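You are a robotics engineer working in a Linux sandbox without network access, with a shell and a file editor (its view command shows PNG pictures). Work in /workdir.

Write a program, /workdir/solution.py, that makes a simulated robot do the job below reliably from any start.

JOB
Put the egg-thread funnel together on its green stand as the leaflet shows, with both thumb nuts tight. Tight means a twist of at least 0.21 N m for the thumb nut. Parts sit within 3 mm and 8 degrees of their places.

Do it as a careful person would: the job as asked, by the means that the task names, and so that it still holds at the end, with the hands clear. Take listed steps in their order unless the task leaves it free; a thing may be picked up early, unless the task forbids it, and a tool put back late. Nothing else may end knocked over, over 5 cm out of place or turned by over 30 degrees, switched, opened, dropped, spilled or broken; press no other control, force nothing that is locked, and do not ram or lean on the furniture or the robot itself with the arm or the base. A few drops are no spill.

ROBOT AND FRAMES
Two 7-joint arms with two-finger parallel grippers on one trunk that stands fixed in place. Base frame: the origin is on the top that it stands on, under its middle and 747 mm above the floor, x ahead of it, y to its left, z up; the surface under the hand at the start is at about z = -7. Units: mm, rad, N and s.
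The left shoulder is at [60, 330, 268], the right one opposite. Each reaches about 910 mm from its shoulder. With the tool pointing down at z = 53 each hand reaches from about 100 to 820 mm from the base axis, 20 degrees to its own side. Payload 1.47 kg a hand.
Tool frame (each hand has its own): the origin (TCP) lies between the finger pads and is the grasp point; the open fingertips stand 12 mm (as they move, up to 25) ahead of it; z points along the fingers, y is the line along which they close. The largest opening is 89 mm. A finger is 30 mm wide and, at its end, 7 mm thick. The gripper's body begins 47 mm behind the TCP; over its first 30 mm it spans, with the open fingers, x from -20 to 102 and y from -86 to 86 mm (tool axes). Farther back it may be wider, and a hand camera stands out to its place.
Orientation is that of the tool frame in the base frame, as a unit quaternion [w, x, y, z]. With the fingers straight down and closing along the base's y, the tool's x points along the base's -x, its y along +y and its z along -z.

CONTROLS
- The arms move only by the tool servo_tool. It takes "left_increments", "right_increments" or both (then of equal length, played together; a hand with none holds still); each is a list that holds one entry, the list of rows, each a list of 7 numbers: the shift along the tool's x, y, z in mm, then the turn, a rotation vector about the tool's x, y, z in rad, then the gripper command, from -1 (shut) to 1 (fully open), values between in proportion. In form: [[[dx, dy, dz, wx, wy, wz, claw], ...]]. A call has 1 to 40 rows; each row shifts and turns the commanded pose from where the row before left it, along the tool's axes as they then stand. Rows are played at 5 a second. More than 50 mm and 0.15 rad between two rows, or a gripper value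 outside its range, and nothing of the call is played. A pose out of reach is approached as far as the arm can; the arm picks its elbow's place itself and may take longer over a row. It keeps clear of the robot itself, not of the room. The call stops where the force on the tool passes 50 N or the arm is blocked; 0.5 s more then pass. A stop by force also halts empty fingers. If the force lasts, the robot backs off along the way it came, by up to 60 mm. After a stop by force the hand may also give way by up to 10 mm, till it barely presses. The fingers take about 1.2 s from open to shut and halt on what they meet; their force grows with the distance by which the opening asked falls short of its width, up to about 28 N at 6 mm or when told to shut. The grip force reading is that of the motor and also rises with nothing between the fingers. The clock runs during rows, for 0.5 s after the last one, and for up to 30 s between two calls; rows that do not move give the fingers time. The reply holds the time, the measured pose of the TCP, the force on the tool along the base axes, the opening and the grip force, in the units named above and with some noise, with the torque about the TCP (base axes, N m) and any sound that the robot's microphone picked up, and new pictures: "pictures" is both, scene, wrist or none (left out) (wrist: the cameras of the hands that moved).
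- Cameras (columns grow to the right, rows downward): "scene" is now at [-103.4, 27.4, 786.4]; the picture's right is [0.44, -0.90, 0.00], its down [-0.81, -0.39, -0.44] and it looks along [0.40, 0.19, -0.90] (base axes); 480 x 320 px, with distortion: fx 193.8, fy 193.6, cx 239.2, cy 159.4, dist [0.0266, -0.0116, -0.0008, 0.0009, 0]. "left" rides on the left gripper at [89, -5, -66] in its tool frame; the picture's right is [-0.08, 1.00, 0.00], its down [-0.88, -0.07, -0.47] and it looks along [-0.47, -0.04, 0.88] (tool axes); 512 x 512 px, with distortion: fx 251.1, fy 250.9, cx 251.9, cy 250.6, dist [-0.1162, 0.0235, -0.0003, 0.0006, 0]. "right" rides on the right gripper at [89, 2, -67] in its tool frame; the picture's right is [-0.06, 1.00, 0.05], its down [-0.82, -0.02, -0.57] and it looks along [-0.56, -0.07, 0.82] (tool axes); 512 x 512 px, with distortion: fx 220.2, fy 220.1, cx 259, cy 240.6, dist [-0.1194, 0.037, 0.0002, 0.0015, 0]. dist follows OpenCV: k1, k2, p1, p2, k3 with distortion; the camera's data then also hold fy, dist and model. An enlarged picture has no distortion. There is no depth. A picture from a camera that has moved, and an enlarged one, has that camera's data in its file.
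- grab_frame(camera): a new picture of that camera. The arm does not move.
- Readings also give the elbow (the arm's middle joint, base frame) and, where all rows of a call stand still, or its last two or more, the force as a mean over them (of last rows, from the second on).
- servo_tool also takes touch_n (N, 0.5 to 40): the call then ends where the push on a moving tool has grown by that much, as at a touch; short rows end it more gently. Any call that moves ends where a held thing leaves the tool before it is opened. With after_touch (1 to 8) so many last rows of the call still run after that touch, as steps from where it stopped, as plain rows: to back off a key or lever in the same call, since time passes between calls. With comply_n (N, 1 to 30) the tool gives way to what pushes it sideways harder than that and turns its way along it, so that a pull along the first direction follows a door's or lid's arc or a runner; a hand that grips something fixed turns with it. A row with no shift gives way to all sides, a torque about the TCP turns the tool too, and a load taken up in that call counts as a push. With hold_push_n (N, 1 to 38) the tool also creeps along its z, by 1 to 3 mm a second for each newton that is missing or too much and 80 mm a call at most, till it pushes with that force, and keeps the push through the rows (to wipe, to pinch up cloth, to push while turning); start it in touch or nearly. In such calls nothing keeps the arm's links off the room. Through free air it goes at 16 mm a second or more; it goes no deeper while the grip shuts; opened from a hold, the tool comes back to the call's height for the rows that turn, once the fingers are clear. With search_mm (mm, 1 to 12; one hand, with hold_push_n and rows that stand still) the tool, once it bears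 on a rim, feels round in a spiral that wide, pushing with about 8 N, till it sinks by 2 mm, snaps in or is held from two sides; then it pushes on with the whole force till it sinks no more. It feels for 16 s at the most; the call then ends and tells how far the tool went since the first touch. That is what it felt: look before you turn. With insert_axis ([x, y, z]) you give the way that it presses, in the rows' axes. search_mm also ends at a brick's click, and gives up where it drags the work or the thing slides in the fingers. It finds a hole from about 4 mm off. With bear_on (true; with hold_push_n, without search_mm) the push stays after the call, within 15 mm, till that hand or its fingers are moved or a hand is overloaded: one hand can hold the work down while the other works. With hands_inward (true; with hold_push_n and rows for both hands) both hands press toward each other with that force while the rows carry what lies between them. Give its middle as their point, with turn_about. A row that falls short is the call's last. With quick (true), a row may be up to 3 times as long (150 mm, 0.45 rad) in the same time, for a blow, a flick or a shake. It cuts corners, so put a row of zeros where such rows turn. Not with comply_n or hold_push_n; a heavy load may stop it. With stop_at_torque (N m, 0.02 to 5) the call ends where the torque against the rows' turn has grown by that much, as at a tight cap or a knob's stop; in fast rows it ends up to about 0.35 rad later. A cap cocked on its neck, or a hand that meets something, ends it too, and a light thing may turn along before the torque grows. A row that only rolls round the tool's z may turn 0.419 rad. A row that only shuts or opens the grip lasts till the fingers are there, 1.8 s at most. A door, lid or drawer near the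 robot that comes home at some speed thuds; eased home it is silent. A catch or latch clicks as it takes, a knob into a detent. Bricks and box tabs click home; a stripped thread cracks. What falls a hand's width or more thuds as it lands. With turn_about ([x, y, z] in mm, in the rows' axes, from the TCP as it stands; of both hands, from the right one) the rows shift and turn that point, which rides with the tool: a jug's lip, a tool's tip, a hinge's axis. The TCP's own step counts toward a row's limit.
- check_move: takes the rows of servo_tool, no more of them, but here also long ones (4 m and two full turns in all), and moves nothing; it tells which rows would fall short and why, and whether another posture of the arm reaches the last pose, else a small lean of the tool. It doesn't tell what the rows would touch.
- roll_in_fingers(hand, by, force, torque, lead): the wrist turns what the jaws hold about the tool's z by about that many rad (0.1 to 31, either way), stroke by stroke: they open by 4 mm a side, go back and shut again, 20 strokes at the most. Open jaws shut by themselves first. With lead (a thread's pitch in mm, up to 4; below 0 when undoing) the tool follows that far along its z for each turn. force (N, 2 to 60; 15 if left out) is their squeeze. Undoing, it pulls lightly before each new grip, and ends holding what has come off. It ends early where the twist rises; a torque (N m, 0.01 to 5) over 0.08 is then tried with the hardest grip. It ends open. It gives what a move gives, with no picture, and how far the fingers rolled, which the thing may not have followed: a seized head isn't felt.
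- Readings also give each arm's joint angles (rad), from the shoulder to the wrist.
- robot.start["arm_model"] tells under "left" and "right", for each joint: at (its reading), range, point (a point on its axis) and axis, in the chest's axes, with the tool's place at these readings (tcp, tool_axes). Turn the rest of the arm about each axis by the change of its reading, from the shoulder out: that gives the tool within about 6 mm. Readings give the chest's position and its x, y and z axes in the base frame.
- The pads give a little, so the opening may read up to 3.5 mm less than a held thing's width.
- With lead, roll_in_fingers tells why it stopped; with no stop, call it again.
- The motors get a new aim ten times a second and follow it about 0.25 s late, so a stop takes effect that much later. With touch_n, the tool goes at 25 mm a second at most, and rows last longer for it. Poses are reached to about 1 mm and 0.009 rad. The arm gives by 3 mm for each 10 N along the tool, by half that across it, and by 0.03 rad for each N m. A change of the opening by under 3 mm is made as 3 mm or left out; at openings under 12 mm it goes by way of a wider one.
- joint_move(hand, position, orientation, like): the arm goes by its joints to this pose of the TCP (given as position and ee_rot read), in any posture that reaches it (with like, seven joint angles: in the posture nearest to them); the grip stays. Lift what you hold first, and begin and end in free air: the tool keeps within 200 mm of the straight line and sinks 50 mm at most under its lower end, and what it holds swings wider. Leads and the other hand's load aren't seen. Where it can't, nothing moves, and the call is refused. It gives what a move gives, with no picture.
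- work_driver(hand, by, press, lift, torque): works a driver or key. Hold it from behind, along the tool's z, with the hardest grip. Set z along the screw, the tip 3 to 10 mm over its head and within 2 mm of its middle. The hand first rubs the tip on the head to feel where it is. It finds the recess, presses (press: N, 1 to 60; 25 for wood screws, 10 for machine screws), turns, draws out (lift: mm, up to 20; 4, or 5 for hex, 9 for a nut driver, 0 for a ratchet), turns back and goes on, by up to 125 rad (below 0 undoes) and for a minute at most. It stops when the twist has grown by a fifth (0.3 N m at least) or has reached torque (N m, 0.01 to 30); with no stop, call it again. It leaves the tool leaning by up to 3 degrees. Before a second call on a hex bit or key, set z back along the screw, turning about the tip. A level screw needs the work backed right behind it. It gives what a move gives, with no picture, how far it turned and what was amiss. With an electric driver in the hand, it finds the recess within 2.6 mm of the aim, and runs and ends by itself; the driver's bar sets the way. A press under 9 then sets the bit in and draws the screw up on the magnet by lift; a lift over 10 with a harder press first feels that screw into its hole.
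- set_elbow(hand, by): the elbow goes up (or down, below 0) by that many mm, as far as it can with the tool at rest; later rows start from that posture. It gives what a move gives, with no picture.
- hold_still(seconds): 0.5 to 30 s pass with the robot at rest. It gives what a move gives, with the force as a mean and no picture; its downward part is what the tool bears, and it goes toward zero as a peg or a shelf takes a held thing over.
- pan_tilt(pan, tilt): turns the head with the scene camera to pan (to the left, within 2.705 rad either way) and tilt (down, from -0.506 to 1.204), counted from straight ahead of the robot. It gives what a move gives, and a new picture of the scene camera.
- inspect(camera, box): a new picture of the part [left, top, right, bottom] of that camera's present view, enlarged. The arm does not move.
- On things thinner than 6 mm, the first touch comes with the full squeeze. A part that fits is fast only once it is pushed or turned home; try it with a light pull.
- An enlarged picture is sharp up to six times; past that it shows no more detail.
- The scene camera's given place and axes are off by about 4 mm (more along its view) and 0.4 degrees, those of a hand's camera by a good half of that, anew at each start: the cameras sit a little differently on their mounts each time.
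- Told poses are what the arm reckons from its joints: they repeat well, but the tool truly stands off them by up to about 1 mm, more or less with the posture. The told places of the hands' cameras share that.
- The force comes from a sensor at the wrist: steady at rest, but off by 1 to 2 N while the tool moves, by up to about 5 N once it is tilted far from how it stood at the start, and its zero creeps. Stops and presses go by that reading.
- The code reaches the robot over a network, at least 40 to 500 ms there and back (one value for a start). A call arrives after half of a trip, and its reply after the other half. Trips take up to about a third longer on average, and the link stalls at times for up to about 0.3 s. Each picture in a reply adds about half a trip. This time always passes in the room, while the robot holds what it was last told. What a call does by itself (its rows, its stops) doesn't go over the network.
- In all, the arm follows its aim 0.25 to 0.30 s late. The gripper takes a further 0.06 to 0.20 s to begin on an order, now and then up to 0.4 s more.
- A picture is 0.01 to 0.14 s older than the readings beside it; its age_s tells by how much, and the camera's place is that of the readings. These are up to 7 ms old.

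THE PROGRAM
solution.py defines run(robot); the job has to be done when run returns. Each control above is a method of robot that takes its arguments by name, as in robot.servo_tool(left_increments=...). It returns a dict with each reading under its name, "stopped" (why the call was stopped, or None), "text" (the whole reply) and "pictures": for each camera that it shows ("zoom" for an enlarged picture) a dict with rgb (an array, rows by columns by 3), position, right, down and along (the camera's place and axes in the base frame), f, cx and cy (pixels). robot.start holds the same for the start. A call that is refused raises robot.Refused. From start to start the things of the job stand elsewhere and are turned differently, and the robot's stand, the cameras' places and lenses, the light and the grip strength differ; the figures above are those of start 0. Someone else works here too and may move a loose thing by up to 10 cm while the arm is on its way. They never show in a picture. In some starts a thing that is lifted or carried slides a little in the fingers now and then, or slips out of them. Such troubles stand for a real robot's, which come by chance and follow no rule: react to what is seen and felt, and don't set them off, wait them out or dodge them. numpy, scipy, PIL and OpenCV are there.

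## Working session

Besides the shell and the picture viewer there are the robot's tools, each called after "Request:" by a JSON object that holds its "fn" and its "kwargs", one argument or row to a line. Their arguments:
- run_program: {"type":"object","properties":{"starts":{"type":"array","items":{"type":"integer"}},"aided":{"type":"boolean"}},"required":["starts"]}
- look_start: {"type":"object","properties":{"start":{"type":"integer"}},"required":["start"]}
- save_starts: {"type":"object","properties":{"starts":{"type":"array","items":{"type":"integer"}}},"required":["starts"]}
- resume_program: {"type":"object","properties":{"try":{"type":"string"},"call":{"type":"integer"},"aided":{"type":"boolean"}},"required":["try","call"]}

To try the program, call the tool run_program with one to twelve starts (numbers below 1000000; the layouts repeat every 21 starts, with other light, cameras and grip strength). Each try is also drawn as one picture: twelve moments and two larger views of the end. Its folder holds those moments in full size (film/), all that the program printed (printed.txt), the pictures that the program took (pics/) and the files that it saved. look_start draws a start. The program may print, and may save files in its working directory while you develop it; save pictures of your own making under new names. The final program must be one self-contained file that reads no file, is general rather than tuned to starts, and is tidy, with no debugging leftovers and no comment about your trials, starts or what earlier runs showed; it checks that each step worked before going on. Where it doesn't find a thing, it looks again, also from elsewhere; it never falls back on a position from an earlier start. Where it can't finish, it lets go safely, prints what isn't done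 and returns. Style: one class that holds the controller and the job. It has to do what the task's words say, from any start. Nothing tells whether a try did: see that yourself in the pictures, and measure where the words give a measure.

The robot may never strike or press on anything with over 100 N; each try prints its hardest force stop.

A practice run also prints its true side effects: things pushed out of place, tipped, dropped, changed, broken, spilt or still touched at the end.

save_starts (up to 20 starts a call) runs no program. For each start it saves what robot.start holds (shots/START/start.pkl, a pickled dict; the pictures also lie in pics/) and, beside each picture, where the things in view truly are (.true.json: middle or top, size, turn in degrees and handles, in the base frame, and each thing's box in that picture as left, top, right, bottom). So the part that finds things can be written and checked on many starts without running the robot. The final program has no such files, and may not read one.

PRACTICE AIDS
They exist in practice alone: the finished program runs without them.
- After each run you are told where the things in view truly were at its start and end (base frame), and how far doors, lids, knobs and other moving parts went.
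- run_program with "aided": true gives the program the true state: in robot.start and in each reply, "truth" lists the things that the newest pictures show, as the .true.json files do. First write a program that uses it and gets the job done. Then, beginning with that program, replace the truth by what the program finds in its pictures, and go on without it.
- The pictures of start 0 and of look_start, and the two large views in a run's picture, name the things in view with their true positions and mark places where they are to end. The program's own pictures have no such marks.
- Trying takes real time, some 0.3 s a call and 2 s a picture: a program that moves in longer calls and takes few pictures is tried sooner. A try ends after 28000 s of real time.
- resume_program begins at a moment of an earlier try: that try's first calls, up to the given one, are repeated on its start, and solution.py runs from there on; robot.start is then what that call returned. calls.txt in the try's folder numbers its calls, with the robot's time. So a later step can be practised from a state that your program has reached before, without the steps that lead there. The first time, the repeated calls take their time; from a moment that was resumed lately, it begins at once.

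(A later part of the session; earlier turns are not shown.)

```bash
cd /workdir && wc -l src/*.py && cat src/i_work.py
```

```text
  171 src/a_geometry.py
  161 src/b_arm.py
    4 src/build.py
  137 src/c_things.py
  136 src/d_sight.py
  157 src/e_fit.py
  289 src/f_motion.py
  197 src/g_find.py
  202 src/h_plan.py
  344 src/i_work.py
    4 src/z_run.py
 1802 total

    # Measuring at close range

    def can_slide(self, hand, goal):
        """Whether a straight way to the goal is clear for the arm, the hand and its load."""
        arm, way = self.arms[hand], [self.joints(hand)]
        for pose in shift(*np.outer((arm.aim - goal)[:3, 3], np.linspace(0.75, 0, 4))) @ goal:
            way.append(nearest(arm.chain, pose, way[-1]))
            if way[-1] is None or np.abs(way[-1] - way[-2]).max() > 0.5:
                return False
        solids = self.solids()
        gaps = self.gaps(hand, np.array(way[1:]), self.tool_balls(hand), solids, self.body(other_hand(hand)))
        return gaps.min() > 5 and clearance(carried(goal[None], self.tool_balls(hand)), self.columns())[0] > 5

    def side_views(self, hand, aside, thing=None):
        """Views from both sides of where the hand is, of one thing if that is given."""
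        centre, views = self.arms[hand].aim, []
        across = unit(centre[:3, 1] * (1, 1, 0))
        for side in (aside, -aside):
            for goal in shift(*side * across[:2], np.array([0, 40])) @ centre:
                if self.can_slide(hand, goal):
                    self.slide(hand, goal, 25)
                    views.append(self.look(hand, thing))
                    self.slide(hand, centre, 25)
                    break
        return views or [self.look(hand, thing)]

    def lose(self, thing, trouble):
        """Notes that a thing has to be looked for."""
        self.things = [other for other in self.things if other is not thing]
        self.lost.append(thing)
        raise RuntimeError(f"the {thing.kind.name} {trouble}")

    def on_stud(self, thing):
        return thing.kind is NUT and thing.pose[2, 2] > 0.95 and thing.pose[2, 3] - self.table[2, 3] > 100

    def sight(self, hand, thing):
        """Measures where a loose thing lies, if it shows. Tells whether that is about where it was thought to be."""
        kind, centre, before = thing.kind, shift(*middle(thing)), thing.pose
        steady = before[2, 2] > 0.999 or (before[2, 2] < 0.5 and kind is SPOUT)
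        slack = LEVEL if self.on_stud(thing) else RESTING if steady else TIPPING
        x, y, yaw = grid((0, -1, 1), (0, -1, 1), (0, -0.25, 0.25) if before[2, 2] < 0.5 else 0)
        starts = shift(x * kind.grain, y * kind.grain) @ centre @ turn(z=yaw) @ inverse(centre) @ before
        scene = [self.look(hand, thing)], self.screens(thing)
        seen = best_fit(kind, starts, *scene, slack)
        if kind is NUT and not self.on_stud(thing):
            tumbled = best_fit(kind, tumbles(seen, self.table[2, 3]), *scene, TIPPING, enough=1)
            seen = tumbled if tumbled.support > 0.55 and evidence(tumbled) > 1.4 * evidence(seen) else seen
        if seen.shown >= 12:
            if seen.support < 0.38:
                self.lose(thing, "isn't where it was")
            thing.pose = seen.pose
        return norm(placed(thing.pose - before, skin(kind.shape, 20))).max() < 7

    def check_hold(self, hand):
        """Makes sure that the load is still between the fingers. A soft one shows only in the grip's force."""
        arm = self.arms[hand]
        thing, grip = arm.load, arm.load.kind.grip
        thing.pose = self.tool(hand) @ arm.grip
        fitting = (grip.squeezed or grip.width) - 3.5 < self.opening(hand) < grip.width + 4
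        if not fitting or self.readings[hand + "_finger_force"] < 1:
            arm.load = None
            self.set_opening(hand, grip.width + 8)
            self.lose(thing, "isn't in the fingers")

    def sight_load(self, hand):
        """Measures how the load sits in the fingers, where it may have slid."""
        self.check_hold(hand)
        arm, view = self.arms[hand], self.look(hand, self.arms[hand].load)
        kind, tool, view.loads = as_held(arm.load.kind, self.opening(hand)), self.tool(hand), []
        x, z, pitch = grid((0, -0.8, 0.8), (0, 0.8), (0, -0.2, 0.2))
        pivot = tool @ shift(z=fingertip(self.opening(hand)) - 5)
        starts = pivot @ shift(x * kind.grain, 0, z * kind.grain) @ turn(y=pitch) @ inverse(pivot) @ tool @ arm.grip
        seen = best_fit(kind, starts, [view], [], HELD, tool[:3, :3])
        arm.sure = seen.support > 0.5
        if not arm.sure:
            raise RuntimeError(f"the {kind.name} doesn't show well in the fingers")
        change, arm.grip = inverse(arm.grip) @ inverse(tool) @ seen.pose, inverse(tool) @ seen.pose
        if norm(change[:3, 3]) > 3.5 or norm(turn_vector(change)) > 0.07:
            raise RuntimeError(f"the {kind.name} has slid in the fingers")

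    def sight_host(self, host, views):
        """Measures where a part of the assembly is, and with it the whole. Tells whether it was there."""
        seen = make_thing(host.kind, host.pose)
        fit([seen], views, self.screens(host), STANDING, (3, 1.5, 0.8, 0.4))
        there = seen.support > 0.27
        if there:
            self.move_assembly(host, seen.pose)
        return there

    def is_home(self, thing, step):
        """Whether a part is where a step puts it. It can't be too deep, so more is forgiven that way."""
        pose = inverse(self.of_kind(step.host)[0].pose @ step.seat) @ thing.pose
        error = middle(make_thing(thing.kind, pose - FLAT))
        aligned = pose[2, 2] > 0.99 and (is_round(thing.kind) or abs(pose[0, 0]) > 0.999)
        return aligned and norm(error[:2]) < 3.3 and -7 < error[2] < 3.3

    def check_seat(self, hand, thing, step):
        """Makes sure that a part sits in its place, if need be by a second look from both sides."""
        host, results = self.of_kind(step.host)[0], []
        on_host = inverse(host.pose) @ thing.pose
        self.sight_host(host, [self.look(hand)])
        thing.pose = host.pose @ on_host
        for again in (False, True):
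            views = self.side_views(hand, 40, thing) if again else [self.look(hand, thing)]
            seen = best_fit(thing.kind, shift(z=np.array([0, 4, 8])) @ thing.pose, views, self.screens(thing), SEATED)
            results += [seen] if seen.support > 0.45 else []
            if results and self.is_home(results[-1], step):
                thing.seated = True
                return
        if not results:
            self.lose(thing, "isn't on its seat")
        thing.pose = results[-1].pose
        raise RuntimeError(f"the {thing.kind.name} doesn't sit right")

    # Handling

    def go_to(self, move):
        """Makes room for an arm's work and takes the arm to where that begins."""
        self.attempt = move.hand, move.pose @ move.hold
        self.park(other_hand(move.hand), self.park_gaps(move.hand, move.joints))
        self.travel(move.hand, move.joints[-1])

    def reach_in(self, hand, tool, thing):
        """Takes a hand gently over the last stretch to a thing."""
        if not self.slide(hand, tool, 4, touch_n=4) and norm((self.tool(hand) - tool)[:3, 3]) > 2.5:
            raise RuntimeError(f"the fingers met something at the {thing.kind.name}")

    def withdraw(self, hand):
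        """Takes a hand back out of where it has reached in."""
        arm = self.arms[hand]
        way_out, arm.way_out = arm.way_out, None
        if way_out is not None:
            self.slide(hand, way_out, 15)

    def pick(self, thing, grasp):
        """Picks a thing up after a look from afar and one from close by, unless it has moved."""
        hand, arm = grasp.hand, self.arms[grasp.hand]
        self.set_opening(hand, grasp.opening)
        self.go_to(grasp)
        arm.way_out = arm.aim
        if not self.sight(hand, thing):
            return
        self.slide(hand, shift(*0.3 * grasp.way) @ thing.pose @ grasp.hold)
        self.sight(hand, thing)
        tool = thing.pose @ grasp.hold
        self.slide(hand, shift(*0.25 * grasp.way) @ tool)
        self.reach_in(hand, tool, thing)
        grip = inverse(self.tool(hand)) @ thing.pose
        grip[1, 3] = inverse(grasp.hold)[1, 3]
        if self.on_stud(thing):
            self.unscrew(hand)
        self.set_opening(hand, thing.kind.grip.squeezed)
        arm.load, arm.grip, arm.sure, arm.way_out = thing, grip, True, shift(*grasp.way) @ arm.aim
        self.check_hold(hand)
        if not self.slide(hand, shift(*0.2 * grasp.way) @ arm.aim, 6, touch_n=12):
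            self.let_go(hand, grasp.opening)
            raise RuntimeError(f"the {thing.kind.name} doesn't come away")
        self.withdraw(hand)
        self.check_hold(hand)

    def push(self, thing, move, push):
        """Pushes a thing along gently with the fingertips, unless it has moved. It then has to be looked for."""
        hand, arm = move.hand, self.arms[move.hand]
        self.set_opening(hand, move.opening)
        self.go_to(move)
        arm.way_out = arm.aim
        if self.sight(hand, thing):
            tool = thing.pose @ move.hold
            self.slide(hand, shift(*0.3 * move.way) @ tool)
            self.reach_in(hand, tool, thing)
            self.slide(hand, push @ arm.aim, 4, touch_n=4)
            self.slide(hand, shift(z=1.5) @ tool, 8, touch_n=4)
            self.lose(thing, "was pushed out to make room for a grip")

    def let_go(self, hand, opening):
        arm = self.arms[hand]
        arm.load.pose, arm.load = self.tool(hand) @ arm.grip, None
        self.set_opening(hand, opening)

    def lay_down(self, hand, step=None):
        """Lays the load on the table, if possible so that a new grip serves the step."""
        arm = self.arms[hand]
        thing, hold = arm.load, inverse(arm.grip)
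        move = self.laying_down(thing, hand, hold, step) or self.laying_down(thing, hand, hold)
        if not move:
            raise RuntimeError(f"no place to lay the {thing.kind.name} down")
        self.go_to(move)
        self.check_hold(hand)
        arm.way_out = shift(z=40) @ arm.aim
        if self.slide(hand, shift(z=12) @ move.pose @ hold, touch_n=5):
            self.slide(hand, shift(z=-2) @ move.pose @ hold, 2, touch_n=2)
        self.let_go(hand, move.opening)
        self.settle(thing)
        self.withdraw(hand)

    def tighten(self, hand):
        """Turns a snug nut on in small steps, no harder than firmly. Tells whether most of them measured it tight."""
        torques = [0.0]
        while len(torques) < 15 and min(torques[-2:]) < FIRM:
            self.slide(hand, self.arms[hand].aim @ turn(z=0.04))
            torques.append(self.readings[hand + "_wrist_torque"][2])
        return min(torques[-2:]) >= FIRM or np.median(torques) > TIGHT

    def strokes(self, hand, way, sink=0.0):
        """Grips a nut anew for each tool pose that it gives: the end of a stroke down (1) or up (-1) the thread.

        After the first stroke the fingers reach so much deeper.
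        """
        start, stroke = self.arms[hand].aim, max(self.stroke(hand, self.joints(hand), way), 0.4)
        lead = THREAD_PITCH * stroke / (2 * np.pi)
        for travel in np.arange(lead, THREAD + 5, lead):
            self.set_opening(hand, 0)
            if self.opening(hand) < NUT.grip.width - 4:
                return
            level = shift(z=-way * min(travel, THREAD) - sink) @ start
            yield shift(z=sink * (travel == lead)) @ level @ turn(z=way * stroke)
            self.set_opening(hand, NUT.grip.width + 10)
            self.slide(hand, level)

    def screw_on(self, hand):
        """Turns the nut in the fingers down its stud. Tells whether it got tight, and not too soon."""
        self.check_hold(hand)
        arm, top = self.arms[hand], self.tool(hand)[2, 3]
        sink, snug = inverse(arm.grip)[2, 3] - fingertip(NUT.grip.width) - 6, False
        for goal in self.strokes(hand, 1, sink):
            if snug and self.tighten(hand):
                return top - goal[2, 3] - sink > 0.6 * THREAD
            snug = not self.slide(hand, goal, stop_at_torque=SNUG)
        return False

    def unscrew(self, hand):
        """Turns a nut up its stud till it follows a light pull."""
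        for goal in self.strokes(hand, -1):
            self.slide(hand, goal)
            if self.slide(hand, shift(z=4) @ goal, 1, touch_n=4):
                return

    def lower(self, move, step, seat):
        """Lowers the load to its seat, and tries a little to each side where it catches on the way."""
        hand, hold, height = move.hand, inverse(self.arms[move.hand].grip), step.entry
        for x, y, yaw in FEELING:
            tool = seat @ shift(x, y) @ turn(z=yaw) @ hold
            if self.slide(hand, shift(z=height + 6) @ tool, 5, touch_n=6):
                self.slide(hand, shift(z=move.way[2] or -1.5) @ tool, 2.5, touch_n=3)
            height = (self.tool(hand) - tool)[2, 3]
            if height < step.drop + 1:
                return
        raise RuntimeError(f"the {step.kind.name} stopped {height:.0f} mm above its seat")

    def seat(self, move, step):
        """Brings the load over its seat, measures both, lowers it and checks how it sits."""
        hand, arm = move.hand, self.arms[move.hand]
        thing, host = arm.load, self.of_kind(step.host)[0]
        on_host = inverse(host.pose) @ move.pose
        self.go_to(move)
        self.stand_in_doubt = not self.sight_host(host, self.side_views(hand, 30 if is_round(thing.kind) else 70))
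        if self.stand_in_doubt:
            raise RuntimeError(f"the {host.kind.name} isn't where it was")
        self.sight_load(hand)
        seat = host.pose @ on_host
        tool = seat @ inverse(arm.grip)
        arm.way_out = shift(z=step.entry + CLEAR) @ tool
        self.lower(move, step, seat)
        fast = step.kind is not NUT or self.screw_on(hand)
        self.let_go(hand, move.opening)
        thing.pose, arm.way_out = seat if fast else thing.pose, shift(z=60) @ arm.aim
        self.withdraw(hand)
        if not fast:
            raise RuntimeError(f"the {thing.kind.name} didn't get tight")
        self.check_seat(hand, thing, step)

    # The job

    def recover(self):
        """Gets the hands out of where they were and finds again what has been lost."""
        for hand, arm in self.arms.items():
            if arm.load:
                self.check_hold(hand)
            self.withdraw(hand)
        if self.stand_in_doubt:
            self.find_assembly()
        while self.lost:
            self.find_again(self.lost[-1].kind, self.lost[-1].pose)
            self.lost.pop()

    def do_step(self, step):
        """Takes a step further from whatever state it is in. Tells whether it is done."""
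        self.recover()
        for hand, arm in self.arms.items():
            if arm.load:
                move = arm.sure and self.seating(arm.load, hand, inverse(arm.grip), step)
                if move and self.misgivings(move.pose @ move.hold, hand) < 3:
                    self.seat(move, step)
                    return True
                self.lay_down(hand, step)
        if self.missing(step.host) or all(thing.seated for thing in self.of_kind(step.kind)):
            self.find_again(step.host if self.missing(step.host) else step.kind)
            return False
        loose = [thing for thing in self.of_kind(step.kind) if not thing.seated]
        for thing in loose:
            if step.kind is not NUT and self.is_home(thing, step):
                thing.seated = True
                return True
        seat = self.of_kind(step.host)[0].pose @ step.seat
        thing = min(loose, key=lambda thing: (norm((thing.pose - seat)[:3, 3]) > 40, thing.tries))
        thing.tries += 1
        grasp = self.plan_grasp(thing, step)
        if grasp:
            self.pick(thing, grasp)
        elif thing.tries > 1:
            self.push(thing, *self.plan_push(thing, 70 * (thing.tries % 2)))
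        return False

    def persist(self, work, *arguments, rounds):
        """Repeats a piece of work till it tells that it is done, or for too long. Tells whether it was done."""
        deadline = self.readings["clock"] + PATIENCE
        for _ in range(rounds):
            self.attempt = None
            try:
                if self.readings["clock"] < deadline and work(*arguments):
                    return True
            except (RuntimeError, self.robot.Refused) as trouble:
                print(f"Trying again: {trouble}.")
                self.failures += [] if self.attempt is None else [self.attempt]
        return False

    def leave(self, hand):
        """Puts down what a hand may still hold and takes it clear of the work."""
        self.withdraw(hand)
        if self.arms[hand].load:
            self.lay_down(hand)
        self.park(hand)
        return True

    def assemble(self):
        """Does the leaflet's steps in their order, and says what is left if one of them fails."""
        steps = list(STEPS)
        if self.persist(self.take_stock, rounds=3):
            while steps and self.persist(self.do_step, steps[0], rounds=40):
                steps.pop(0)
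            for hand in sorted(HANDS, key=lambda hand: self.tool(hand)[2, 3]):
                self.persist(self.leave, hand, rounds=3)
        print("Not done: " + ", ".join(step.kind.name for step in steps) if steps else "The funnel is together.")
```

```bash
cd /workdir && cat src/a_geometry.py src/c_things.py src/z_run.py src/build.py
```

```text
"""Puts the egg-thread funnel together on its stand.

Every thing is a solid model that is found in the hand cameras' pictures by its colours and then
fitted to their edges. The same models keep the arms clear and show which grips will do.
Lengths are in mm, angles in rad, and a pose is a 4 x 4 matrix.
"""
from collections import namedtuple
from contextlib import suppress
from itertools import compress, islice, product
from types import SimpleNamespace

import cv2
import numpy as np
from scipy import ndimage
from scipy.spatial.transform import Rotation

HANDS = ("left", "right")
UP = np.array([0.0, 0.0, 1.0])


# Vectors and poses

def norm(v):
    return np.sqrt(dot(v, v))


def dot(a, b):
    return np.einsum("...i,...i", a, b)


def unit(v):
    return v / np.maximum(norm(v), 1e-9)[..., None]


def cross(a, b):
    return a[..., [1, 2, 0]] * b[..., [2, 0, 1]] - a[..., [2, 0, 1]] * b[..., [1, 2, 0]]


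def shift(x=0.0, y=0.0, z=0.0):
    """Poses that shift by these amounts, which may be arrays."""
    offset = np.stack(np.broadcast_arrays(x, y, z), -1)
    poses = np.tile(np.eye(4), offset.shape[:-1] + (1, 1))
    poses[..., :3, 3] = offset
    return poses


def turn(x=0.0, y=0.0, z=0.0):
    """Poses that turn by this rotation vector, whose parts may be arrays."""
    vector = np.stack(np.broadcast_arrays(x, y, z), -1)
    poses = np.tile(np.eye(4), vector.shape[:-1] + (1, 1))
    poses[..., :3, :3] = Rotation.from_rotvec(vector.reshape(-1, 3)).as_matrix().reshape(vector.shape + (3,))
    return poses


def inverse(pose):
    return np.linalg.inv(pose)


def turn_vector(pose):
    return Rotation.from_matrix(pose[..., :3, :3]).as_rotvec()


def placed(pose, points):
    return points @ np.swapaxes(pose[..., :3, :3], -1, -2) + pose[..., None, :3, 3]


def local(pose, points):
    return (points - pose[:3, 3]) @ pose[:3, :3]


def grid(*axes):
    """All combinations of these values, one flat array for each."""
    return [values.ravel() for values in np.meshgrid(*axes, indexing="ij")]


# Solids: a shape is a list of bands, upright prisms with round corners that may flare or be holes.
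# "drawn" names the edges that show: the lower rim (0), the upper one (1), the sides (s), only as an outline (o).

Band = namedtuple("Band", "length width corner z0 z1 x y flare hole drawn", defaults=(0, 0, 0, False, "01s"))


def disc(diameter, z0, z1, **more):
    return Band(diameter, diameter, diameter / 2, z0, z1, **more)


def band_distance(band, points):
    z = points[..., 2]
    flare = band.flare * np.clip((z - band.z0) / (band.z1 - band.z0), 0, 1) if band.flare else 0
    dx = np.abs(points[..., 0] - band.x) - band.length / 2 + band.corner
    dy = np.abs(points[..., 1] - band.y) - band.width / 2 + band.corner
    side = box_distance(dx, dy) - band.corner - flare
    return box_distance(side, np.maximum(band.z0 - z, z - band.z1))


def box_distance(a, b):
    return np.sqrt(np.maximum(a, 0) ** 2 + np.maximum(b, 0) ** 2) + np.minimum(np.maximum(a, b), 0)


def distance(shape, points, holes=False):
    """Signed distances of points from a shape, whose holes count as filled unless asked for."""
    gap = np.min([band_distance(band, points) for band in shape if not band.hole], axis=0)
    for band in shape:
        if holes and band.hole:
            gap = np.maximum(gap, -band_distance(band._replace(z0=band.z0 - 1, z1=band.z1 + 1), points))
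    return gap


def bounds(shape):
    middle = np.array([(band.x, band.y, (band.z0 + band.z1) / 2) for band in shape])
    half = np.array([(band.length, band.width, band.z1 - band.z0) for band in shape]) / 2
    half[:, :2] += [[max(band.flare, 0)] for band in shape]
    return (middle - half).min(0), (middle + half).max(0)


def rim(band, step):
    """Points round the foot of a band, and their outward normals."""
    straight = np.array([band.length, band.width]) / 2 - band.corner
    count = max(int(np.ceil(np.pi / 2 * band.corner / step)), 0 if straight.any() else 4)
    points, normals = [], []
    for k, side in enumerate(np.array([(1, 0), (0, 1), (-1, 0), (0, -1)])):
        along = np.array([-side[1], side[0]])
        half = abs(straight @ along)
        n = int(np.ceil(2 * half / step))
        run = ((2 * np.arange(n) + 1) / max(n, 1) - 1) * half
        angle = (k + (np.arange(count) + 0.5) / max(count, 1)) * np.pi / 2
        points += [side * straight + run[:, None] * along, np.tile((side + along) * straight, (count, 1))]
        normals += [np.tile(side, (n, 1)), np.c_[np.cos(angle), np.sin(angle)]]
    normals = np.pad(np.vstack(normals), ((0, 0), (0, 1)))
    points = np.pad(np.vstack(points), ((0, 0), (0, 1))) + [band.x, band.y, band.z0]
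    return points + band.corner * normals, normals


def skin(shape, step):
    """Points on the upper and lower rims of a shape's solid bands."""
    points = []
    for band in shape:
        if not band.hole:
            foot, normals = rim(band, step)
            points += [foot, foot + band.flare * normals + (band.z1 - band.z0) * UP]
    return np.vstack(points)


def clearance(balls, solids, horizon=60.0):
    """For each set of balls (sets, balls, xyz and radius) its least distance from the (shape, pose) pairs."""
    centres, radii = balls[..., :3].reshape(-1, 3), balls[..., 3].ravel()
    gaps = np.full(len(radii), horizon)
    spread = radii.max(initial=0) + horizon
    low, high = centres.min(0, initial=np.inf) - spread, centres.max(0, initial=-np.inf) + spread
    for shape, pose in solids:
        first, last = bounds(shape)
        middle = placed(pose, (first + last) / 2)[0]
        half = np.abs(pose[:3, :3]) @ (last - first) / 2
        if np.all(middle + half > low) and np.all(middle - half < high):
            reach = np.abs(centres - middle) - half
            near = np.flatnonzero(np.maximum(np.maximum(reach[:, 0], reach[:, 1]), reach[:, 2]) - radii < horizon)
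            gaps[near] = np.minimum(gaps[near], distance(shape, local(pose, centres[near])) - radii[near])
    return gaps.reshape(balls.shape[:-1]).min(-1)


def ball_clearance(balls, others):
    """For each set of balls its least distance from the other balls (one set for all, or one each)."""
    a, b = balls[..., :3], others[..., :3]
    squares = dot(a, a)[..., None] + dot(b, b)[..., None, :] - 2 * a @ np.swapaxes(b, -1, -2)
    return (np.sqrt(np.maximum(squares, 0)) - balls[..., 3:] - others[..., None, :, 3]).min((-1, -2))


def carried(poses, balls):
    centres = placed(poses, balls[:, :3])
    return np.concatenate([centres, np.broadcast_to(balls[:, 3:], centres.shape[:-1] + (1,))], -1)


# The things: each has its origin in the middle of its underside and its length along x

Kind = namedtuple("Kind", "name shape colour grain rests grip", defaults=(None,))
Grip = namedtuple("Grip", "width heights depths yaws shifts pitches corners skews squeezed",
                  defaults=(2, (0, -10, 10, -25, 25), (0, 0.14, 0.3, 0.45, 0.6, -0.14, -0.3), (0,), (0,), 0))
Step = namedtuple("Step", "kind host seat entry drop")
Move = namedtuple("Move", "hand hold pose opening way joints cost")
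HOVER, CLEAR, PATIENCE = 81, 30, 900
FEELING = (0, 0, 0), (1.5, 0, 0), (-1.5, 0, 0), (0, 1.5, 0), (0, -1.5, 0), (0, 0, 0.013), (0, 0, -0.013)
THREAD, THREAD_PITCH, STROKE = 8, 1.25, 2.6
SNUG, TIGHT, FIRM = 0.2, 0.27, 0.5  # N m
STUDS, SPOUT_HOLES = (-106, 106), (-46, -23, 0, 23, 46)
PINS = (55, 31), (55, -31), (-55, 31), (-55, -31), (79, 0), (-79, 0)


def strip(thickness):
    return [Band(244, 56, 15, 0, thickness)] + [disc(9, 0, thickness, x=x, hole=True) for x in STUDS]


def post(x):
    return [disc(32, 15, 18.5, x=x), disc(20, 18.5, 94, x=x), disc(20, 94, 95, x=x, flare=-1, drawn=""),
            disc(8, 95, 116.8, x=x, drawn="s"), disc(8, 116.8, 118, x=x, flare=-1.2, drawn="1")]


def pin(x, y):
    return [disc(6, 15, 19, x=x, y=y, drawn="s"), disc(6, 19, 23, x=x, y=y, flare=-1.6, drawn="1")]


FLAT, HANGING = shift(), shift(-4, 0, 5.5) @ turn(y=0.17)
TABLE = Kind("table", [Band(820, 1290, 0, -30, 0)], "table", 30, [FLAT])
LEAFLET = Kind("leaflet", [Band(420, 297, 0, -1, 0, drawn="1")]
               + [Band(420, 260 - depth, 0, -depth, -1, y=25 - depth / 2, drawn="") for depth in (45, 90, 135, 180)],
               "pale", 24, [shift(z=132.5) @ turn(x=1.103)])
STAND = Kind("stand", [Band(270, 110, 5, 4.5, 8.5), Band(266, 106, 4, 0, 15, drawn="")]
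             + [band for x in STUDS for band in post(x)] + [band for place in PINS for band in pin(*place)],
             "green", 12, [FLAT])
RACK = Kind("spout rack", [Band(192, 52, 2, 0, 36)], "wood", 12, [FLAT, shift(z=26) @ turn(x=np.pi / 2)])
REST = Kind("plate rest", [Band(162, 140, 0, 0, 4, drawn="1")]
            + [Band(12, 140, 0, 4, 18, x=x, drawn="1") for x in (-75, 75)], "wood", 12, [FLAT])
PAN = Kind("drip pan", [Band(150, 54, 5, 0, 26), Band(145, 49, 0, 2.5, 26, hole=True, drawn="1")],
           "pale", 9, [FLAT], Grip(54, (17,), (8, 2)))
PLATE = Kind("spout plate", strip(8) + [disc(9.4, 0, 8, x=x, hole=True) for x in SPOUT_HOLES],
             "pale", 9, [FLAT, shift(z=18)], Grip(56, (4,), (12, 7, 2.4)))
GASKET = Kind("gasket", strip(4) + [Band(120, 40, 0, 0, 4, hole=True)],
              "red", 9, [FLAT, shift(z=18)], Grip(56, (2,), (8, 4, 0.6), squeezed=45))
FUNNEL = Kind("funnel", strip(2) + [Band(125, 45, 3, 2, 60), Band(120, 40, 0, 0, 60, hole=True)],
              "copper", 9, [FLAT], Grip(45, (46,), (11, 0)))
SIEVE = Kind("sieve", [Band(117, 37, 3, 0, 25, drawn="0"), Band(130, 50, 5, 25, 36),
                       Band(114, 34, 0, 2, 36, hole=True, drawn="1")], "pale", 9, [FLAT], Grip(50, (30.5,), (7, 3)))
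LID = Kind("lid", [Band(112, 32, 2, 0, 7, drawn=""), Band(130, 50, 5, 7, 10), disc(20, 10, 29, drawn="s"),
                   disc(20, 29, 32, flare=-3)], "copper", 9, [FLAT],
           Grip(20, (22,), (7, 3), 12, (0,), corners=(0, -7, 7)))
NUT = Kind("thumb nut", [disc(17.8, 0, 7, drawn="0s"), disc(8.3, 0, 5, hole=True, drawn="0"),
                         disc(29.8, 7, 18, drawn="01so"), disc(29.8, 18, 20, flare=-2, drawn="1o")],
           "black", 6, [FLAT, *shift((-10, -13, 0), 0, (7.2, 15, 20)) @ turn(y=(0.9, 1.5, np.pi))],
           Grip(30, (14, 10), (8, 3), 16, (0,), np.arange(-13, 14) * 0.2, (0, -7, 7)))
SPOUT = Kind("spout", [disc(3.2, 0, 21, flare=2.8, drawn="0s"), disc(8.8, 21, 30, drawn="s"), disc(15.85, 30, 41),
                       disc(10.8, 32, 41, hole=True, drawn="1")],
             "brass", 4.5, [shift(-20, 0, 1.7) @ turn(y=1.385), HANGING],
             Grip(16, (35.5, 32), (3.7,), 8, (0,), np.arange(-19, 20) * 0.135, (0, -6, 6, -10.4, 10.4),
                  (0, 0.4, -0.4, 0.9, -0.9)))
INVENTORY = [LEAFLET, STAND, GASKET, FUNNEL, PLATE, RACK, REST, PAN, SIEVE, LID] + 2 * [NUT] + 5 * [SPOUT]

# The leaflet's steps: a part's seat on its host, how far above it the part enters, and from how high it may slide home
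STEPS = ([Step(PAN, STAND, shift(z=15), 103, 2), Step(PLATE, STAND, shift(z=95), 23, 3)]
         + [Step(SPOUT, PLATE, shift(x, 0, -22), 30, 19) for x in SPOUT_HOLES]
         + [Step(GASKET, STAND, shift(z=103), 15, 17), Step(FUNNEL, STAND, shift(z=107), 11, 3)]
         + [Step(NUT, STAND, shift(x, 0, 110), THREAD, 10) for x in STUDS]
         + [Step(SIEVE, FUNNEL, shift(z=35), 25, 3), Step(LID, SIEVE, shift(z=29), 7, 2.5)])

# The least and the most brightness, warmth and greenness of each colour, counted from the table's
COLOURS = {"table": ((-0.3, -0.05, -0.03), (0.3, 0.05, 0.03)), "green": ((-1.1, -0.2, 0.1), (0.0, 0.25, 0.4)),
           "pale": ((-0.7, 0.22, -0.13), (0.7, 0.52, 0.07)), "black": ((-2.5, 0.05, -0.13), (-0.85, 0.4, 0.02)),
           "wood": ((-0.9, 0.62, -0.12), (0.3, 1.3, 0.12)), "copper": ((-1.7, 0.7, -0.35), (-0.25, 2.2, 0.15)),
           "red": ((-1.0, 0.85, -1.2), (-0.2, 2.4, -0.18)), "brass": ((-1.8, 0.45, 0.0), (-0.1, 1.5, 0.3))}

MAST = [disc(107, -20, 2), disc(101, 0, 46), disc(90, 46, 64), disc(70, 64, 90), Band(203, 54, 5, 87, 107, x=-28),
        Band(80, 44, 20, 107, 900, x=-40)]
MAST_BALLS = np.array([(0, 0, 15, 58), (45, 0, 100, 38), (0, 0, 85, 42), (-60, 0, 100, 40)]
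                      + [(-25, 0, z, 28) for z in range(130, 700, 35)], float)
ARM_FOOT = [Band(166, 136, 0, -20, 0, x=-6), disc(126, 0, 12), Band(50, 56, 0, 10, 55, x=-70)]
ARM_COLUMN = [disc(122, 0, 35), disc(133, 35, 320)]
WALLS = [Band(3000, 1000, 0, -1000, 2000, y=1145), Band(1000, 3000, 0, -1000, 2000, x=930)]
GROUND = [Band(4000, 4000, 0, -1000, 0)]
TALLEST, WHOLE_TABLE = 275, (400, 635)


def make_thing(kind, pose):
    return SimpleNamespace(kind=kind, pose=pose, support=0.0, shown=0, seated=False, tries=0)


def middle(thing):
    return placed(thing.pose, np.mean(bounds(thing.kind.shape), 0))[0]


def lowest(thing):
    return placed(thing.pose, skin(thing.kind.shape, 12))[:, 2].min()


def is_round(kind):
    return kind is NUT or kind is SPOUT


def as_held(kind, opening):
    """A kind of part as it is between the fingers, which make a soft one narrower."""
    share = opening / kind.grip.width if kind.grip.squeezed else 1
    return kind._replace(shape=[band._replace(width=share * band.width, corner=share * band.corner)
                                for band in kind.shape])


def levelled(kind, pose):
    """A round thing's pose, rolled about its axis till its y is level."""
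    if is_round(kind) and pose[2, 2] < 0.999:
        return pose @ turn(z=np.arctan2(-pose[2, 1], -pose[2, 0]))
    return pose


def tumbles(nut, ground):
    """Poses of a nut on each of its faces and turned every way, with its knob where it is and above the ground."""
    place = shift(*placed(nut.pose, 13 * UP)[0, :2], max(lowest(nut), ground))
    return [pose for rest in NUT.rests
            for pose in place @ turn(z=np.linspace(0, 2 * np.pi, 12 if abs(rest[2, 2]) < 0.9 else 1, False)) @ rest]


def holds(grip):
    """Tool poses in a part's frame that grip it, and how much speaks against each."""
    x, z, yaw, pitch, corner, depth = grid(grip.shifts, grip.heights, np.linspace(0, 2 * np.pi, grip.yaws, False),
                                           grip.pitches, grip.corners, grip.depths)
    poses = shift(x, 0, z) @ turn(z=yaw) @ turn(x=np.pi) @ turn(y=pitch)
    costs = (np.abs(x) + np.abs(corner)) / 20 + np.abs(pitch) + (depth != grip.depths[0]) + 2 * (z != grip.heights[0])
    return poses @ shift(corner, 0, depth - fingertip(grip.width)), costs


def as_balls(kind):
    return np.pad(skin(kind.shape, 12), ((0, 0), (0, 1)))




def run(robot):
    FunnelAssembler(robot).assemble()
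import sys,glob
extra=sys.argv[1:]
files=sorted(glob.glob('/workdir/src/[a-y]_*.py'))+(extra or ['/workdir/src/z_run.py'])
open('/workdir/solution.py','w').write(''.join(open(f).read() for f in files))
```

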